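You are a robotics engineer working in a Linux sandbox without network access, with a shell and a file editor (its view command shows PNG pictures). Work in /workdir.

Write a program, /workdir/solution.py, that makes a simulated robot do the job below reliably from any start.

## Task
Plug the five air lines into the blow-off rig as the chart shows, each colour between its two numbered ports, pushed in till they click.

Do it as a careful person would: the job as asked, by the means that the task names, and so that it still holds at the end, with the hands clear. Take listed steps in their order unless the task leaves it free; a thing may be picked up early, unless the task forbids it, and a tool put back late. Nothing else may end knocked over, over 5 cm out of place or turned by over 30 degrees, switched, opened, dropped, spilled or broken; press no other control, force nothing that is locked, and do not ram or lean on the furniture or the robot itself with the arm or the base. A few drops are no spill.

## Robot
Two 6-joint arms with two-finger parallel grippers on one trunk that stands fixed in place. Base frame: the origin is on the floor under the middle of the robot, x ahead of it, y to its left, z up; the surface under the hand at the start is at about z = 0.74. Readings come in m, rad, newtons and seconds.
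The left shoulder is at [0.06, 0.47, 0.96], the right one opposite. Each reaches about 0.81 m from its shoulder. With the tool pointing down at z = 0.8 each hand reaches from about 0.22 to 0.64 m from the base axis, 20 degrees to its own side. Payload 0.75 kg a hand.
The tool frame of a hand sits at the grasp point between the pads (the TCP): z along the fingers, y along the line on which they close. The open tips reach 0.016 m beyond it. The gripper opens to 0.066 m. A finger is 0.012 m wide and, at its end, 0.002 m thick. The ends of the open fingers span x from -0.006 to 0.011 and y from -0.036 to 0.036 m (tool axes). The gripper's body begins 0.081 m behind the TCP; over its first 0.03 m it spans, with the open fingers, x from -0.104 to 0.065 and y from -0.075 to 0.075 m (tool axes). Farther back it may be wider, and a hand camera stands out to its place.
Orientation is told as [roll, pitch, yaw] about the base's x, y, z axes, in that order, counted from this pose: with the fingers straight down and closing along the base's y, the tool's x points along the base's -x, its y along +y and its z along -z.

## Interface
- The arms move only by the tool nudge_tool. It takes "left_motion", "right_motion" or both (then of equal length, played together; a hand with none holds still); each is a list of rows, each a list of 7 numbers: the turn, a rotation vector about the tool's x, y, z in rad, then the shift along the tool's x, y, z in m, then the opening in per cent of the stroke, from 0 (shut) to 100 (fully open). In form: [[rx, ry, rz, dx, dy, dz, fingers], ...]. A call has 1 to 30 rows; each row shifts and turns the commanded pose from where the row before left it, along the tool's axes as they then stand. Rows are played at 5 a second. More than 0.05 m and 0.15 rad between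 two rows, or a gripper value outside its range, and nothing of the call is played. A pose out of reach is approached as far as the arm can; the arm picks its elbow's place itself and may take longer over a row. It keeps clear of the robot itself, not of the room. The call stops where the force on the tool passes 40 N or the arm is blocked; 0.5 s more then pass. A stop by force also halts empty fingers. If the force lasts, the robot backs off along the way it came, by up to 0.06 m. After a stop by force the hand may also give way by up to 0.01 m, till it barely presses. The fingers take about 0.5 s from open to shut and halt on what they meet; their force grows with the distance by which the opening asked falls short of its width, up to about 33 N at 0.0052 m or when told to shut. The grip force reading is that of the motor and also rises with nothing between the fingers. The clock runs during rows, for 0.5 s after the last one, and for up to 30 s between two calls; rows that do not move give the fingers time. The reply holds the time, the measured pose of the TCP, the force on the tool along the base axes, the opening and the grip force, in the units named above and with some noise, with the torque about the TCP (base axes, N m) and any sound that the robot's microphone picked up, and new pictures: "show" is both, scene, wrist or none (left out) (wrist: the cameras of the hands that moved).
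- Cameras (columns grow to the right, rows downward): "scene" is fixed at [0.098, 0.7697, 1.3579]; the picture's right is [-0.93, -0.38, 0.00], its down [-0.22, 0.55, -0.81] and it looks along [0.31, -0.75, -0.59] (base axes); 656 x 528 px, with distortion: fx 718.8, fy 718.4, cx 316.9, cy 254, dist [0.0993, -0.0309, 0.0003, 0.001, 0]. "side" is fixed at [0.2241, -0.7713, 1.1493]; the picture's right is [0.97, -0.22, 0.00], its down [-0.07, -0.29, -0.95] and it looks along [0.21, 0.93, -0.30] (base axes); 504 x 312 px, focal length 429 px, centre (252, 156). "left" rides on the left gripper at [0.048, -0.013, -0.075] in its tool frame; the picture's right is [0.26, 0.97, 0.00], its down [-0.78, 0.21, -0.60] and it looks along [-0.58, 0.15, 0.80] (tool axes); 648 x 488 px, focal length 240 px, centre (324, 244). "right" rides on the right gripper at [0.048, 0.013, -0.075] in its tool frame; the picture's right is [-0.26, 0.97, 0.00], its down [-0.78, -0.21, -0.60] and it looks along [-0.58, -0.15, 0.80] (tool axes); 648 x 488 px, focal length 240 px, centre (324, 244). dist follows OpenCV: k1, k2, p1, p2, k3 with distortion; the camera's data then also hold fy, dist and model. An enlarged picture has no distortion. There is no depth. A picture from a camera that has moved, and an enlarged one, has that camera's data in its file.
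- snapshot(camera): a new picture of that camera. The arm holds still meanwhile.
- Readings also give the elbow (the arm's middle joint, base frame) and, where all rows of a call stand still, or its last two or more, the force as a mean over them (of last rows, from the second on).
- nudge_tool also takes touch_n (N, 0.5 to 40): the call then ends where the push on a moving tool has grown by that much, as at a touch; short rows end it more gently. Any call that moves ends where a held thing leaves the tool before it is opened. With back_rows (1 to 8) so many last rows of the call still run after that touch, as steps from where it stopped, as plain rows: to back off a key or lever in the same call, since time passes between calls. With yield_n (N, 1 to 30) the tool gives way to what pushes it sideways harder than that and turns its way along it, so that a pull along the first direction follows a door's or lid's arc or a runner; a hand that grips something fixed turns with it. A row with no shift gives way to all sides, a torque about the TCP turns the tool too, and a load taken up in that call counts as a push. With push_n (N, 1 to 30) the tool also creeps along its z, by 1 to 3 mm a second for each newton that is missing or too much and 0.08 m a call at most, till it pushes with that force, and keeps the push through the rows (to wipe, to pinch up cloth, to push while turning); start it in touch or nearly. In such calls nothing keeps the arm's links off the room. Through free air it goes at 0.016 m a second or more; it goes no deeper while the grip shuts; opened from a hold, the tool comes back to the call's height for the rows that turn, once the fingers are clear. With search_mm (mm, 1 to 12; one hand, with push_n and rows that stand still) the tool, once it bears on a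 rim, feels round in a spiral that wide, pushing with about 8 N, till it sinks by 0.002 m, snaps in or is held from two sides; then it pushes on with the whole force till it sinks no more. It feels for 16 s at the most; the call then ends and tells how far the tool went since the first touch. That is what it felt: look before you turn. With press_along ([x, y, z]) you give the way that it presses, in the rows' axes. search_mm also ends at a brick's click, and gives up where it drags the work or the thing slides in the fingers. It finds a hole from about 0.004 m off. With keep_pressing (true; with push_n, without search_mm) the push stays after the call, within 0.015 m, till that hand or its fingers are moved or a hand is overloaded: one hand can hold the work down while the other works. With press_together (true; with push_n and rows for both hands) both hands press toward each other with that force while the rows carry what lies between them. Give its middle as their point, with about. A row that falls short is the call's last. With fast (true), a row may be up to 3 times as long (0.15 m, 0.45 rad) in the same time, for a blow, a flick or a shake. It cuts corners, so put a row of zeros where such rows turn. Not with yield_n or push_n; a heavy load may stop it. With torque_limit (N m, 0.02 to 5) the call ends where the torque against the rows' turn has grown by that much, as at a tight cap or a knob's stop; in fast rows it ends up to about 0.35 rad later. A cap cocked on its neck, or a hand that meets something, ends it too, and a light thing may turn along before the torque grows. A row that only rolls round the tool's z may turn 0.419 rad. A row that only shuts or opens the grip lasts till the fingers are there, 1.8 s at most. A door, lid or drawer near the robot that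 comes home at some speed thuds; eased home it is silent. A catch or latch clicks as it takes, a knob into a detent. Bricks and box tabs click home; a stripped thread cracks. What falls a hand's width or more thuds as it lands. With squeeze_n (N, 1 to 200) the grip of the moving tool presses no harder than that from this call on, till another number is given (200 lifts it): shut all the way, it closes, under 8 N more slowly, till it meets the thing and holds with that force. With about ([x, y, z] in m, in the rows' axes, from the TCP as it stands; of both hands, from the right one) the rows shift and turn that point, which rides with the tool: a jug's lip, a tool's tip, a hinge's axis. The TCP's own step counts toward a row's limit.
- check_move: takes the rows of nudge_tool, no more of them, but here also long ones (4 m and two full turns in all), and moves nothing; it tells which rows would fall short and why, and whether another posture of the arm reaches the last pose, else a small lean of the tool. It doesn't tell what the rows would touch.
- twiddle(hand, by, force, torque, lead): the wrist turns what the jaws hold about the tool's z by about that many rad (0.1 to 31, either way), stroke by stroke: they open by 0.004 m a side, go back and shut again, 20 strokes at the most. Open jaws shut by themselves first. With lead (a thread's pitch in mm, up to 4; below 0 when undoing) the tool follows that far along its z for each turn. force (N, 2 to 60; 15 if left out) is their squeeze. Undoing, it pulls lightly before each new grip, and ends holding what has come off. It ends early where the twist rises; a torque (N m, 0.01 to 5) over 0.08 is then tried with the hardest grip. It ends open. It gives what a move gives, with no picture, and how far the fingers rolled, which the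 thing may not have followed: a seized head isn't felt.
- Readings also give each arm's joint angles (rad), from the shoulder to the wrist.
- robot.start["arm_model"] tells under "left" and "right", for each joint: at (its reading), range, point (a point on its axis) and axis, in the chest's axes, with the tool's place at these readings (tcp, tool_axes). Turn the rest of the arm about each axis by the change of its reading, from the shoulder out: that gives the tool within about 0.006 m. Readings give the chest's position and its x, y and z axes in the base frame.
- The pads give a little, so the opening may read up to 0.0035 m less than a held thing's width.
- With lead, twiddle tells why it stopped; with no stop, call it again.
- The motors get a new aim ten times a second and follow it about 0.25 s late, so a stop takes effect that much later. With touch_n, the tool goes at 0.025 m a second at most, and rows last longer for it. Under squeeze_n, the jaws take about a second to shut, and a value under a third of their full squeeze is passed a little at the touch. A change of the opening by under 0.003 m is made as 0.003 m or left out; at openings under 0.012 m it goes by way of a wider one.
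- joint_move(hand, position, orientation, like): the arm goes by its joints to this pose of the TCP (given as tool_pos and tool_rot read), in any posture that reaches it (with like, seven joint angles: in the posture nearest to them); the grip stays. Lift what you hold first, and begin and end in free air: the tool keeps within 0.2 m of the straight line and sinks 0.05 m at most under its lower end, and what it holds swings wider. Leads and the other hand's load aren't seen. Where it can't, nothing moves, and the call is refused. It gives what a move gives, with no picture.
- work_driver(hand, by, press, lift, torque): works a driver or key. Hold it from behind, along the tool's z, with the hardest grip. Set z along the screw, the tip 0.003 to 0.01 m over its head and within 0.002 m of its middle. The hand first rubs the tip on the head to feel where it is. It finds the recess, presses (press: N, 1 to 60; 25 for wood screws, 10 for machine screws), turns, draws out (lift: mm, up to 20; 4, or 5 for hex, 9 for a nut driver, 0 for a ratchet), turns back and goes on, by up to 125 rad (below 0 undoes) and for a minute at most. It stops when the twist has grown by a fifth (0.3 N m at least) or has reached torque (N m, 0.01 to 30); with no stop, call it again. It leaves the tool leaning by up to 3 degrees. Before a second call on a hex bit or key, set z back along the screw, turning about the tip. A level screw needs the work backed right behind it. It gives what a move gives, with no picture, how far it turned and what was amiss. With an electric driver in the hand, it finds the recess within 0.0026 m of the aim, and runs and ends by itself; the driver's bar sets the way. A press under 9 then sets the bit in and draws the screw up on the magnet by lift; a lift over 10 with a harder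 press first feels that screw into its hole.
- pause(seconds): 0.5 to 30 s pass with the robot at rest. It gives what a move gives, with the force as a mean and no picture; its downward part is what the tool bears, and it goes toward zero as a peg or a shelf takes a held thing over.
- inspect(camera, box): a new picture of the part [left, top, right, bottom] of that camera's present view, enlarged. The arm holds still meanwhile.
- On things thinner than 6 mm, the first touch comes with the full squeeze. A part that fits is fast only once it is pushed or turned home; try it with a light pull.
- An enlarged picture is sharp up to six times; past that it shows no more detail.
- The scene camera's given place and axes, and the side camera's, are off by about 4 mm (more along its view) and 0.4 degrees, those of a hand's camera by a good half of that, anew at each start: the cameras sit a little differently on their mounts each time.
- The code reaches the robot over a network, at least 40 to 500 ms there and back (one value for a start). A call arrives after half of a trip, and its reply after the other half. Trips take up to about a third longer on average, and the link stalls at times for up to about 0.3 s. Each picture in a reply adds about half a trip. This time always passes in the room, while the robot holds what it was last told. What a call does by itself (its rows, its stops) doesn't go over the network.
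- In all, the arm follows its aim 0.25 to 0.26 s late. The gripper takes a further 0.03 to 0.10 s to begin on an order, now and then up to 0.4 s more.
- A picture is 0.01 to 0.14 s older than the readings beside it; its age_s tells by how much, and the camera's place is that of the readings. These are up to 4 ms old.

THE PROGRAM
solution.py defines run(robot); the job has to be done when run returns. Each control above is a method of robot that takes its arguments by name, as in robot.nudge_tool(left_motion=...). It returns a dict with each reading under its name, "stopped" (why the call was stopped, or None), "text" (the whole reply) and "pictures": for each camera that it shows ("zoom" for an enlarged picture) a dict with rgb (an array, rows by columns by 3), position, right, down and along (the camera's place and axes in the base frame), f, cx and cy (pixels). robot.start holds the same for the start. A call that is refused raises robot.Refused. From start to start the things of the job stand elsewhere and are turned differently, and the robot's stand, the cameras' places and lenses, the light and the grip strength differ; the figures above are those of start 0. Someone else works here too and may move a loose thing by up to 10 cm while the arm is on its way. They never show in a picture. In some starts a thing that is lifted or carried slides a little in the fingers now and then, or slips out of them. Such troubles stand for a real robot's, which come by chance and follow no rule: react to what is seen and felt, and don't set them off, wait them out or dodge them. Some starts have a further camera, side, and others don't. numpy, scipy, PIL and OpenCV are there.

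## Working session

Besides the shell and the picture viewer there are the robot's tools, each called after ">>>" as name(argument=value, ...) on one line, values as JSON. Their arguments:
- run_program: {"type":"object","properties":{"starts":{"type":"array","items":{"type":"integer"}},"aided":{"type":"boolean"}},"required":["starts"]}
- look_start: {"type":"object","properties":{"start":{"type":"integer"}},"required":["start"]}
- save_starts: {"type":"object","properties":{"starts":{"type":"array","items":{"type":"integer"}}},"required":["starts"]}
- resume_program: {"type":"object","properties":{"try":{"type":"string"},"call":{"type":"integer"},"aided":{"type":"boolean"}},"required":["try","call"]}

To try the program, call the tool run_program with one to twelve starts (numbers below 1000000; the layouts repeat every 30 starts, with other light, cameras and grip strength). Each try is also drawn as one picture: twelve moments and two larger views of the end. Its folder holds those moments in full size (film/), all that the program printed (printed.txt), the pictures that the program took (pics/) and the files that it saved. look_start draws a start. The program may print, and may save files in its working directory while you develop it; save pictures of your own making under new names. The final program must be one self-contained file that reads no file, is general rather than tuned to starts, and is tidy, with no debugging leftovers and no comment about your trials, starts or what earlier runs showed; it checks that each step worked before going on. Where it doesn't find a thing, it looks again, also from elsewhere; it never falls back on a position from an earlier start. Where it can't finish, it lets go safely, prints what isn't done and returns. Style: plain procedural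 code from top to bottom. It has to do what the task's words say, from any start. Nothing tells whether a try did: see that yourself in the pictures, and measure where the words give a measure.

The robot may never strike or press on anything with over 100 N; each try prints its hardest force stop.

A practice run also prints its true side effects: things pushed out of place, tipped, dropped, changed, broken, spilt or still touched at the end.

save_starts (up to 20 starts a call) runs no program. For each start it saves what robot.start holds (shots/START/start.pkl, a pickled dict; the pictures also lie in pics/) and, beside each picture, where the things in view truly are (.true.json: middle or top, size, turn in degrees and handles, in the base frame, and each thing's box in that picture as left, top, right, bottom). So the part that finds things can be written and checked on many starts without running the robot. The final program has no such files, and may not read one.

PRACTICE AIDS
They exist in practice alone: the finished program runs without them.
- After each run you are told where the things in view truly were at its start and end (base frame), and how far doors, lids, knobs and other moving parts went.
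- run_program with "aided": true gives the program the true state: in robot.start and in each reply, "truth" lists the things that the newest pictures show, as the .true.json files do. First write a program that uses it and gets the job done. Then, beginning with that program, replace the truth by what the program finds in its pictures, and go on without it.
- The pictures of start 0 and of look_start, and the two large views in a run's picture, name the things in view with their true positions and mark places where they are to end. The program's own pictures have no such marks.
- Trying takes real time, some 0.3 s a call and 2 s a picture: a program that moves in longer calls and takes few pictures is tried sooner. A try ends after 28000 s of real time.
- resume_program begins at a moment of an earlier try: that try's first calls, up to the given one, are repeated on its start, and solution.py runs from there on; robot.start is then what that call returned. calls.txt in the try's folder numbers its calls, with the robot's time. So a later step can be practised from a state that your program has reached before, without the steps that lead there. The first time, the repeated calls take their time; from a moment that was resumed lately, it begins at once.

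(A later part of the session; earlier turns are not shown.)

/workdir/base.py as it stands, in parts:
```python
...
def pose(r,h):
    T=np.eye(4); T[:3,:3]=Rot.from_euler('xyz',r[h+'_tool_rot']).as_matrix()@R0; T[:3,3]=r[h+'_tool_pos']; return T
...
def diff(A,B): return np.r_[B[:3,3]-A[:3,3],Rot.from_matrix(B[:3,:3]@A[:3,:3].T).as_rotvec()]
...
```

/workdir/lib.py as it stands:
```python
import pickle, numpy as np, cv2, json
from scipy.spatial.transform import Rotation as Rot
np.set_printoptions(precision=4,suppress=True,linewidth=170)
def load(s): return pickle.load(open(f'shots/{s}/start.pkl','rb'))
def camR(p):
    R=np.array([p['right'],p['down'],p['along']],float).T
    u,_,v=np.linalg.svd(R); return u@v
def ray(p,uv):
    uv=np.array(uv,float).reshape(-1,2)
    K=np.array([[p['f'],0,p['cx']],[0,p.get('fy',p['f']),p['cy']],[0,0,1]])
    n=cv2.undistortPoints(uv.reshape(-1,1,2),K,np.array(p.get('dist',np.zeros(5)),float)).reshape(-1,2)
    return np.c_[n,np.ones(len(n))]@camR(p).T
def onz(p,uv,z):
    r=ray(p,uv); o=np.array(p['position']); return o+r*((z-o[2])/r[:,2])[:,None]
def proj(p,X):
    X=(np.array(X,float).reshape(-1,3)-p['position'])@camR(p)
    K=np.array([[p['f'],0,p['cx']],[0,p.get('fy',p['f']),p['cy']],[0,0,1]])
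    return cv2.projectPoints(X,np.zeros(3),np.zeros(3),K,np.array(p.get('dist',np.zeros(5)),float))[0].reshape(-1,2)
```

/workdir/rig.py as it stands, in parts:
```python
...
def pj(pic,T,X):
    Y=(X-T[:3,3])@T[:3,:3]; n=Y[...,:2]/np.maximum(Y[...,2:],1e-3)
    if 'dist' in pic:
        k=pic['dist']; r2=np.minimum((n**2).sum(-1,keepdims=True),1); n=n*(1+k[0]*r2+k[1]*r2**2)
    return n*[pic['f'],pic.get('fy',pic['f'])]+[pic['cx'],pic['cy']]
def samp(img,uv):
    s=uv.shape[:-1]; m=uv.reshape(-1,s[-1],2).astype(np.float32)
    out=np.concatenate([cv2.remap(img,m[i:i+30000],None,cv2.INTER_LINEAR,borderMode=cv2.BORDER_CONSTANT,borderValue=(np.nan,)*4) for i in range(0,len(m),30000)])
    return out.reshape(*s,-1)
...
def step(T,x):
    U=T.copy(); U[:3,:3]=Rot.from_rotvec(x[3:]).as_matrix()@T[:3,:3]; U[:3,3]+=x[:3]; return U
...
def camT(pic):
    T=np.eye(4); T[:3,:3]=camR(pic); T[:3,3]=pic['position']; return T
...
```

```bash
cd /workdir; cat > plug.py <<'E'
from rig import *
PP=dict(R=8.0,front=13.5,back=-17.5,tip=31,rn=3,rt=2.0,taper=3,b0=4.3,b1=3.3,bl=7)
def hidden(P,eye,p):
    # is the sight line from eye to P cut by the hex body
    a=np.radians(np.arange(30,360,60)); N=np.r_[np.c_[0*a,np.cos(a),np.sin(a)],[[1,0,0],[-1,0,0]]]
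    lim=np.r_[[p['R']*0.866]*6,p['front'],-p['back']]/1000-0.0002
    d=(eye-P)@N.T; g=lim-P@N.T; t=g/np.where(np.abs(d)<1e-9,1e-9,d)
    return np.maximum(np.where(d<0,t,0).max(1),0)<np.where(d>0,t,1).min(1)
def plug_edges(eye,p,pv=None):
    pv=pv or p
    P=[];D=[];G=[]
    def seg(a,b,n,g):
        a=np.array(a)/1000;b=np.array(b)/1000
        for s in np.linspace(0.15,0.85,n): P.append(a+(b-a)*s);D.append((b-a)/np.linalg.norm(b-a));G.append(g)
    c=lambda x,k,r=p['R']:(x,r*np.cos(k*np.pi/3),r*np.sin(k*np.pi/3))
    seen=[eye[1]*np.cos((k+.5)*np.pi/3)+eye[2]*np.sin((k+.5)*np.pi/3)>0.007+0.004 for k in range(6)]
    for k in range(6):
        if seen[k] or seen[k-1]:
            g=1 if seen[k] and seen[k-1] else 0
            seg(c(0,k),c(p['front'],k),5,g); seg(c(0,k),c(p['back'],k),6,g)
        if seen[k]: seg(c(0,k),c(0,k+1),4,2)
        if seen[k] or eye[0]>0.02: seg(c(p['front'],k),c(p['front'],k+1),4,3)
        if seen[k]!=(eye[0]<-0.022): seg(c(p['back'],k),c(p['back'],k+1),4,4)
    u=np.array([0,eye[1],eye[2]]); dist=np.linalg.norm(u); u/=dist; v=np.cross([1,0,0],u); X=np.array([1.,0,0])
    for s in(1,-1):
        seg(X*p['front']+v*s*p['rn'],X*(p['tip']-p['taper'])+v*s*p['rn'],9,5)
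        seg(X*(p['back']-0.5)+v*s*p['b0'],X*(p['back']-p['bl'])+v*s*p['b1'],3,6)
    sg=1 if eye[0]<0.03 else -1
    for a in np.linspace(-0.9,0.9,5):
        P.append((X*p['tip']+(u*sg*np.cos(a)+v*np.sin(a))*p['rt'])/1000);D.append(-u*sg*np.sin(a)+v*np.cos(a));G.append(7)
    P=np.array(P); return P,np.array(D),np.array(G),~hidden(P,eye,p)
def pfeat(pic):
    im=cv2.GaussianBlur(pic['rgb'].astype(np.float32),(0,0),0.9)
    return np.dstack([im.mean(2)*0.8,im[...,0]-im[...,1],im[...,1]-im[...,2]])
def on(T,P): return P@T[:3,:3].T+T[:3,3]
def fit_plug(pic,ft,C,T0,Pi,Ws,p=PP,T=None,mask=None):
    T=T0.copy() if T is None else T
    for W in Ws:
        eye=on(np.linalg.inv(T),C[:3,3]); P,D,G,vis=plug_edges(eye,p)
        uv=pj(pic,C,on(T,P)); t=pj(pic,C,on(T,P+D*1e-4))-uv; n=t[:,::-1]*[1,-1]; n/=np.linalg.norm(n,axis=1)[:,None]+1e-12
        px=pic['f']/np.linalg.norm(eye)/1000; w=max(W*px,1.5)
        s=np.arange(-w-1.5,w+1.6,0.5); v=samp(ft,uv[:,None]+n[:,None]*s[:,None]); ok=np.isfinite(v).all((1,2))&vis; v=np.nan_to_num(v)
        if mask is not None: ok&=mask(on(T,P))
        d=np.linalg.norm(v[:,4:]-v[:,:-4],axis=2); s=s[2:-2]; i=np.arange(len(P))
        peak=(d[:,1:-1]>=d[:,2:])&(d[:,1:-1]>=d[:,:-2])
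        k=np.argmax(np.sqrt(d[:,1:-1])*peak*np.exp(-0.5*(s[1:-1]/w)**2*2),1)+1
        l,c,r=d[i,k-1],d[i,k],d[i,k+1]; m=uv+n*(s[k]+0.25*np.clip((r-l)/np.maximum(2*c-l-r,1e-3),-2,2))[:,None]
        wt=ok*np.clip((c-3)/12,0,1)*peak[i,k-1]
        for it in range(3):
            uv=pj(pic,C,on(T,P)); r=((m-uv)*n).sum(1)
            Jm=np.stack([((pj(pic,C,on(step(T,e*1e-5),P))-uv)*n).sum(1)/1e-5 for e in np.eye(6)],1)
            sc=max(0.4*w,0.5); ww=wt/(1+(r/sc)**2)**2/sc**2
            H=Jm.T@(Jm*ww[:,None])+Pi; T=step(T,np.linalg.solve(H,Jm.T@(ww*r)+Pi@diff(T,T0)))
    return T,H,dict(P=P,G=G,m=m,n=n,w=wt,r=r,ok=ok,px=px,eye=eye,J=Jm,score=(wt*np.exp(-0.5*(r/max(0.2*px,0.6))**2)).sum()/max(ok.sum(),1))
def draw(pic,C,T,p=PP,im=None):
    im=pic['rgb'][...,::-1].copy() if im is None else im
    P,D,G,vis=plug_edges(on(np.linalg.inv(T),C[:3,3]),p)
    for u in pj(pic,C,on(T,P[vis])): cv2.circle(im,np.int32(u*16),20,(255,0,255),-1,cv2.LINE_AA,4)
    return im
def from_two(pic,C,tip,junc,z=0.747):
    q=dict(pic,position=C[:3,3],right=C[:3,0],down=C[:3,1],along=C[:3,2]); a=onz(q,[tip],z)[0]; b=onz(q,[junc],z+0.007)[0]; b[2]=z
    T=np.eye(4); T[:3,:3]=Rot.from_euler('z',np.arctan2(*(a-b)[1::-1])).as_matrix(); T[:3,3]=b; return T
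E
cat > t12.py <<'E'
from plug import *
L=pickle.load(open(f'runs/005_start0/log.pkl','rb')); Z=[r['pictures']['zoom'] for t,r in L if t=='zoom']
un=lambda x,y,o:(647-(x-o),487-y)
V=[(Z[0],un(297,234,0),un(254,410,0)),(Z[0],un(474,290,0),un(600,455,0)),(Z[1],un(972,156,648),un(940,230,648)),(Z[2],un(1415,228,1296),un(1517,335,1296)),(Z[2],un(1563,128,1296),un(1704,125,1296))]
Pi=np.diag([1/0.01**2]*3+[1/0.1**2]*3); p=dict(PP); keys=[k for k in p if k not in('R','taper','bl','rt')]
Ts=[from_two(z,camT(z),a,b) for z,a,b in V]
for it in range(5):
    A=np.eye(len(keys))*1; b=np.zeros(len(keys)); ims=[]
    for i,(z,_,_) in enumerate(V):
        C=camT(z); T,H,o=fit_plug(z,pfeat(z),C,Ts[i],Pi,(2,1.5,1,0.7,0.5) if it<3 else (0.7,0.5,0.4),p); Ts[i]=T
        uv=pj(z,C,on(T,o['P'])); r=((o['m']-uv)*o['n']).sum(1); sw=np.sqrt(o['w']/(1+(r/(4 if it<3 else 2))**2)**2)[:,None]
        Jm=np.stack([((pj(z,C,on(T,plug_edges(o['eye'],{**p,k:p[k]+0.01})[0]))-uv)*o['n']).sum(1)/0.01 for k in keys],1)
        Q,_=np.linalg.qr(o['J']*sw); Y=Jm*sw; Y=Y-Q@(Q.T@Y); A+=Y.T@Y; b+=Y.T@(r*sw[:,0]); ims.append(draw(z,C,T,p)[::-1,::-1])
        if it==4: print(T[:3,3],np.round(Rot.from_matrix(T[:3,:3]).as_euler('xyz',degrees=True),1),o['score'])
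    for k,x in zip(keys,np.linalg.solve(A,b)): p[k]+=x
print({k:round(float(x),2) for k,x in p.items()})
cv2.imwrite('v/a.png',np.hstack([ims[0],ims[2],ims[4]]))
E
python3 t12.py
```

```text
[0.4323 0.1587 0.7548] [  0.6   1.8 -14. ] 0.7378134019804174
[0.4292 0.107  0.7543] [ 1.7 -1.2 39.9] 0.5797116622252493
[0.4304 0.1616 0.7514] [  1.2   5.2 -12.8] 0.7329724974970008
[0.4298 0.1596 0.7521] [  0.4   8.3 -15.8] 0.7225446299051537
[0.4272 0.1016 0.7384] [-7.9 -5.3 26.1] 0.19106571214663245
{'R': 8.0, 'front': 12.65, 'back': -16.78, 'tip': 28.73, 'rn': 2.85, 'rt': 2.0, 'taper': 3.0, 'b0': 3.79, 'b1': 2.66, 'bl': 7.0}
```

View /workdir/v/a.png

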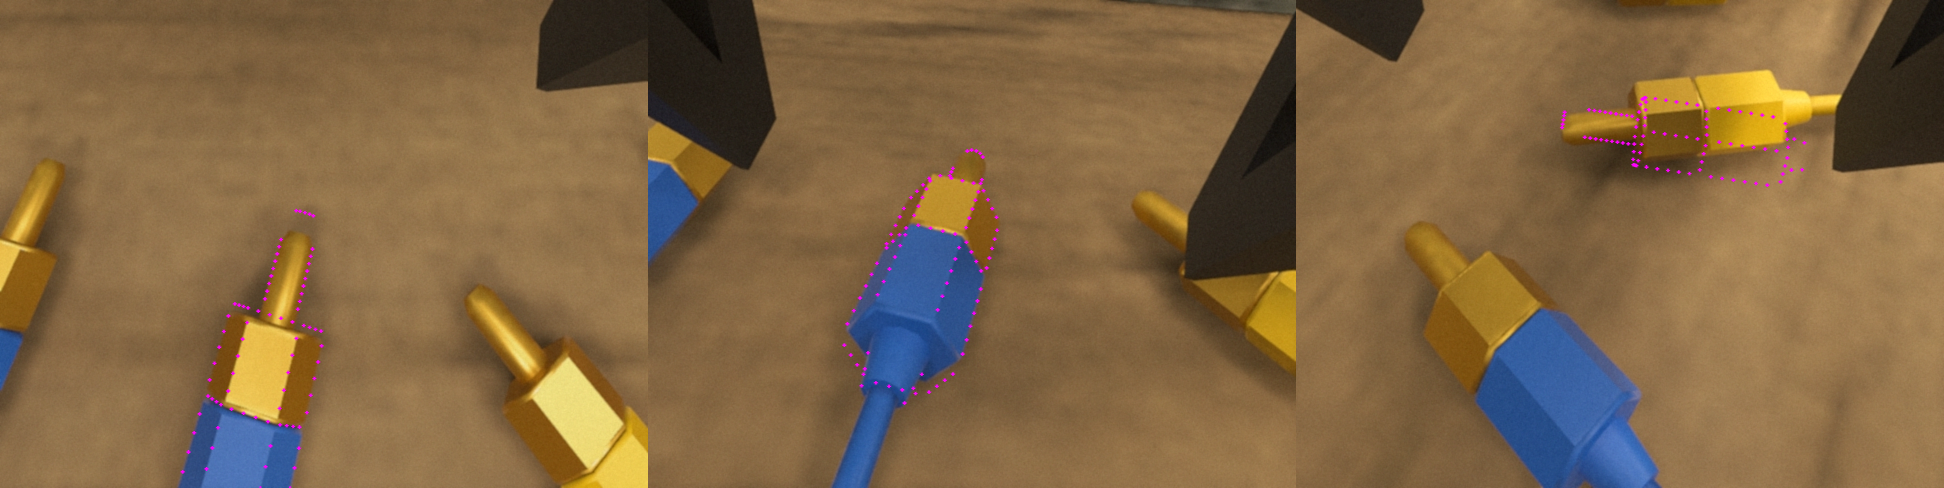

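```bash
cd /workdir; sed -i 's/^PP=.*/PP=dict(R=8.0,front=11.5,back=-15.5,tip=26.5,rn=2.85,rt=2.0,taper=3,b0=4.0,b1=3.0,bl=6)/' plug.py
sed -i 's/\[1\/0.1\*\*2\]\*3)/[1\/0.01**2]*2+[1\/0.1**2])/; s/un(1704,125,1296)/un(1700,100,1296)/' t12.py; sed -i "s/^Ts=\[from_two.*/&\nTs[4][:3,:3]=Rot.from_euler('z',39,degrees=True).as_matrix()/" t12.py; python3 t12.py
```

```text
[0.4323 0.1587 0.7547] [  0.7   1.1 -14.1] 0.8846471448500037
[0.429  0.1065 0.7527] [ 0.7  0.2 39.8] 0.6633585543203986
[0.4312 0.1615 0.7511] [  1.2   0.7 -13.7] 0.7311152081798076
[0.4304 0.1596 0.7527] [  0.5   1.4 -14.1] 0.7956351395920258
[0.4272 0.1077 0.752 ] [ 0.9 -0.  40.1] 0.700151425136196
{'R': 8.0, 'front': 11.51, 'back': -15.29, 'tip': 25.5, 'rn': 2.85, 'rt': 2.0, 'taper': 3.0, 'b0': 4.02, 'b1': 3.14, 'bl': 6.0}
```

View /workdir/v/a.png

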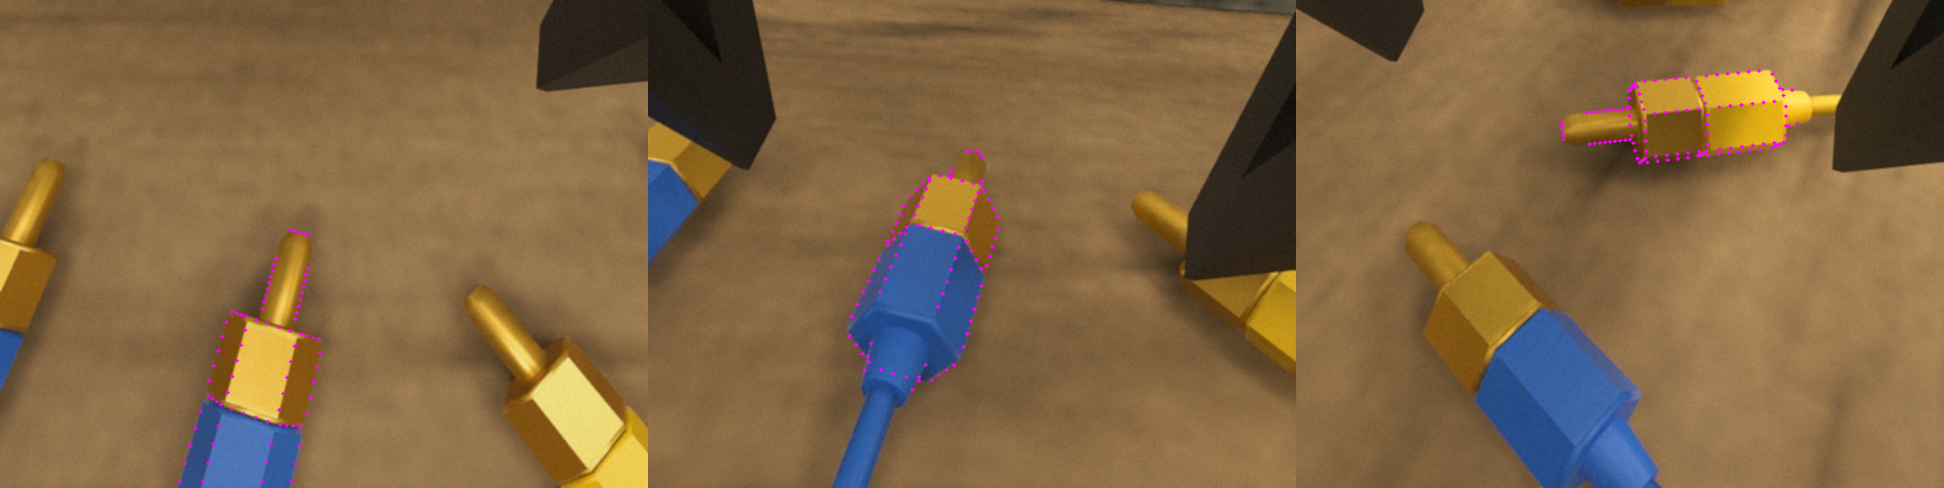

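```bash
cd /workdir; cat > t13.py <<'E'
from rig import *
ims=[]
for h in('left','right'):
    S=[load(s) for s in range(30)]; m=np.median([d['pictures'][h]['rgb'] for d in S],0).astype(np.uint8)
    mo=[np.linalg.inv(pose(d,h))@camT(d['pictures'][h]) for d in S]; M=np.median(mo,0); print(h,M,np.std(mo,0).max())
    p=S[0]['pictures'][h]; im=cv2.resize((255*(m/255.)**0.55).astype(np.uint8)[...,::-1],None,fx=3,fy=3,interpolation=cv2.INTER_CUBIC)
    for y in(-0.033,0.033):
        for x in np.arange(-0.02,0.021,0.01):
            for z in np.arange(-0.04,0.021,0.01):
                u=pj(p,M,np.array([[x,y,z]]))[0]*3+1; cv2.circle(im,np.int32(u+.5),4 if abs(x)+abs(z)<1e-6 else 2,(0,0,255),-1)
    ims.append(im[420:1200,500:1450])
cv2.imwrite('v/a.png',np.hstack(ims))
E
python3 t13.py
```

```text
left [[ 0.2561 -0.7756 -0.5768  0.0477]
 [ 0.9666  0.2055  0.1529 -0.0126]
 [-0.0001 -0.5968  0.8024 -0.0754]
 [ 0.      0.      0.      1.    ]] 0.0009898122334485316
right [[-0.2564 -0.7756 -0.5768  0.0475]
 [ 0.9666 -0.2059 -0.1529  0.0126]
 [-0.0002 -0.5966  0.8025 -0.0747]
 [ 0.      0.      0.      1.    ]] 0.0011406872918589043
```

View /workdir/v/a.png

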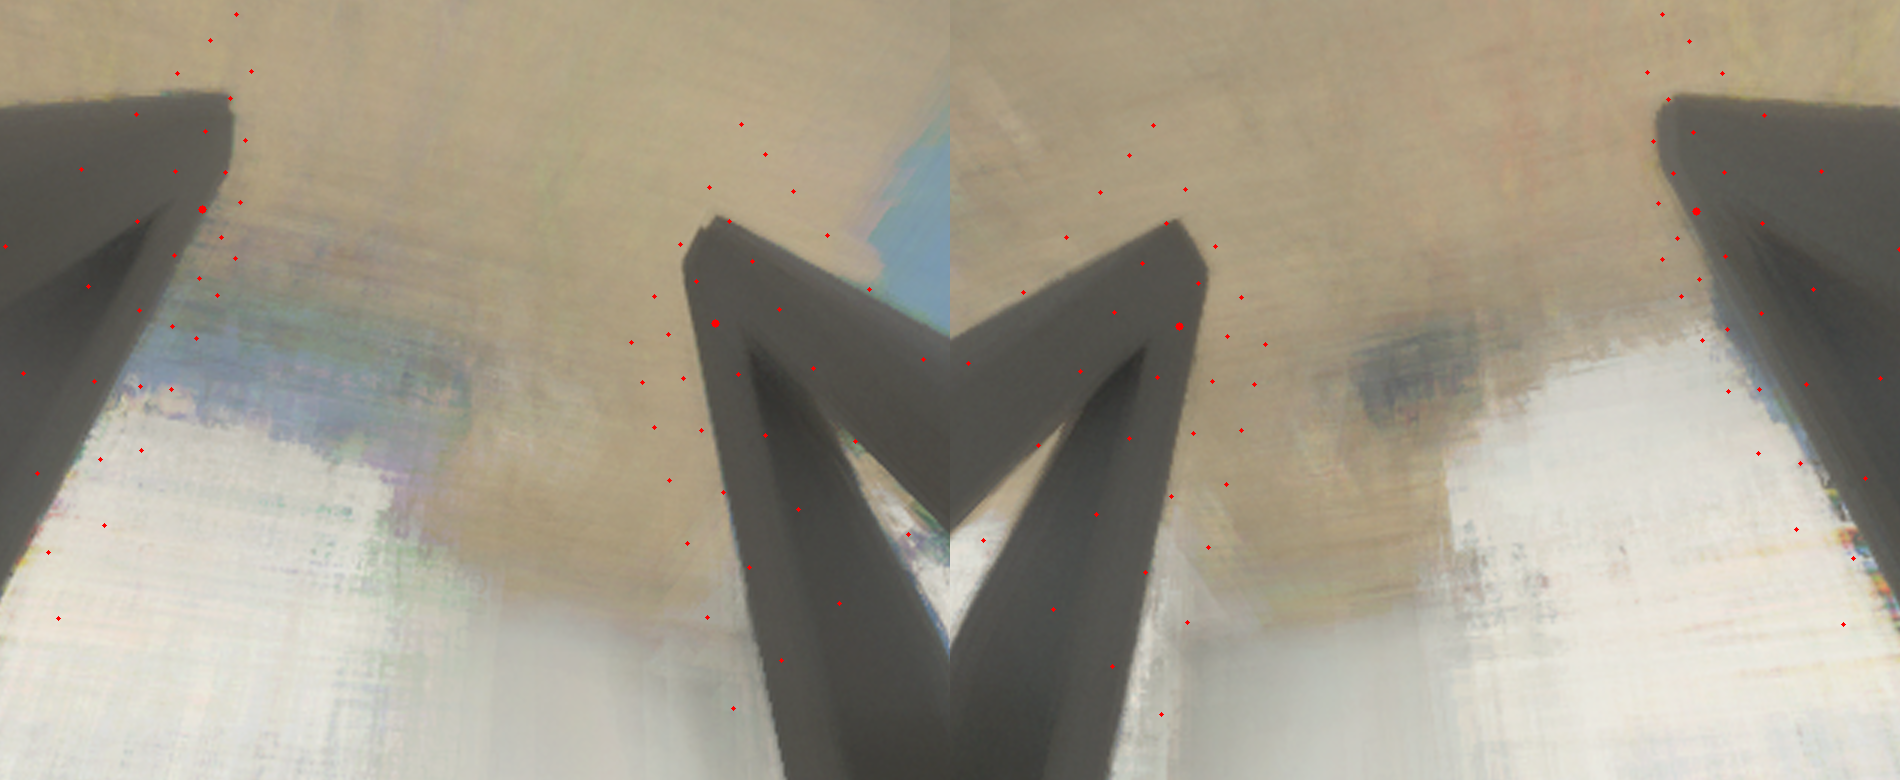

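```bash
cd /workdir; cat > t14.py <<'E'
from rig import *
S=[load(s) for s in range(30)]
for h,pts in (('left',[(-1,228,93),(-1,228,170),(-1,0,598),(-1,0,108),(1,716,215),(1,682,265),(1,785,779),(1,949,338)]),('right',[(1,1672-950,94),(1,1660-950,170),(1,949,600),(1,949,106),(-1,1178-950,218),(-1,1209-950,268),(-1,1110-950,779),(-1,0,338)])):
    M=np.median([np.linalg.inv(pose(d,h))@camT(d['pictures'][h]) for d in S],0); p=S[0]['pictures'][h]
    for s,x,y in pts:
        u=(np.array([x+500,y+420])-1)/3; d=M[:3,:3]@[(u[0]-324)/240.5,(u[1]-244)/240.5,1]
        print(h,s,np.round(1000*(M[:3,3]+d*(s*0.033-M[1,3])/d[1]),1),np.round(1000*(M[:3,3]+d*(0.016-M[2,3])/d[2]),1))
    o=[]
    for d in S[:8]:
        g=d['pictures'][h]['rgb'].max(2); x0=380 if h=='left' else 205
        m=(cv2.GaussianBlur(g,(0,0),0.7)<70)[195:240,x0:x0+50]; ys,xs=np.nonzero(m); o.append((int(xs[ys==ys.min()].mean()+x0),int(ys.min()+195),*np.round(1000*((np.linalg.inv(pose(d,h))@camT(d['pictures'][h]))-M)[:3,3],1).tolist()))
    print(o)
E
python3 t14.py
```

```text
left -1 [ 11.1 -33.    8.8] [  8.  -34.7  16. ]
left -1 [ -0.4 -33.   11.4] [ -2.9 -34.1  16. ]
left -1 [ -5.9 -33.  -46.5] [-121.8  -77.1   16. ]
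left -1 [ 27.9 -33.  -38.7] [ -1.6 -63.3  16. ]
left 1 [ 8.7 33.  14.1] [ 7.8 34.  16. ]
left 1 [-1.4 33.  16.3] [-1.3 32.9 16. ]
left 1 [-15.   33.  -48.3] [-164.3  141.6   16. ]
left 1 [ 22.8  33.  -30.7] [-3.1 80.6 16. ]
[(407, 219, -0.2, -0.1, 0.3), (407, 209, 0.1, 0.3, 0.2), (407, 211, -0.1, 0.0, 0.0), (404, 216, -0.1, 0.1, 0.1), (400, 215, -0.0, -0.0, 0.0), (406, 211, -0.1, -0.2, 0.0), (398, 215, -0.0, 0.2, -0.1), (404, 207, -0.0, 0.0, -0.1)]
right 1 [11.4 33.   8. ] [ 7.9 35.  16. ]
right 1 [-3.  33.  16.9] [-2.5 32.8 16. ]
right 1 [ -6.  33. -46.] [-121.8   77.2   16. ]
right 1 [ 27.8  33.  -38.1] [-1.3 63.2 16. ]
right -1 [  8.6 -33.   13.7] [  7.6 -34.2  16. ]
right -1 [ -0.8 -33.   14.9] [ -1.4 -33.5  16. ]
right -1 [-14.9 -33.  -47.8] [-162.6 -140.7   16. ]
right -1 [ 22.5 -33.  -29.8] [ -3.  -79.5  16. ]
[(247, 211, -0.3, -0.8, 0.0), (243, 212, -1.1, -0.0, -0.0), (245, 211, -1.0, -0.2, 0.0), (237, 209, -0.4, 0.8, 0.1), (241, 216, -0.4, -0.5, 0.0), (245, 212, -0.2, -0.5, -0.3), (225, 195, -0.1, 1.1, -0.3), (209, 207, 0.3, 1.3, -0.1)]
```

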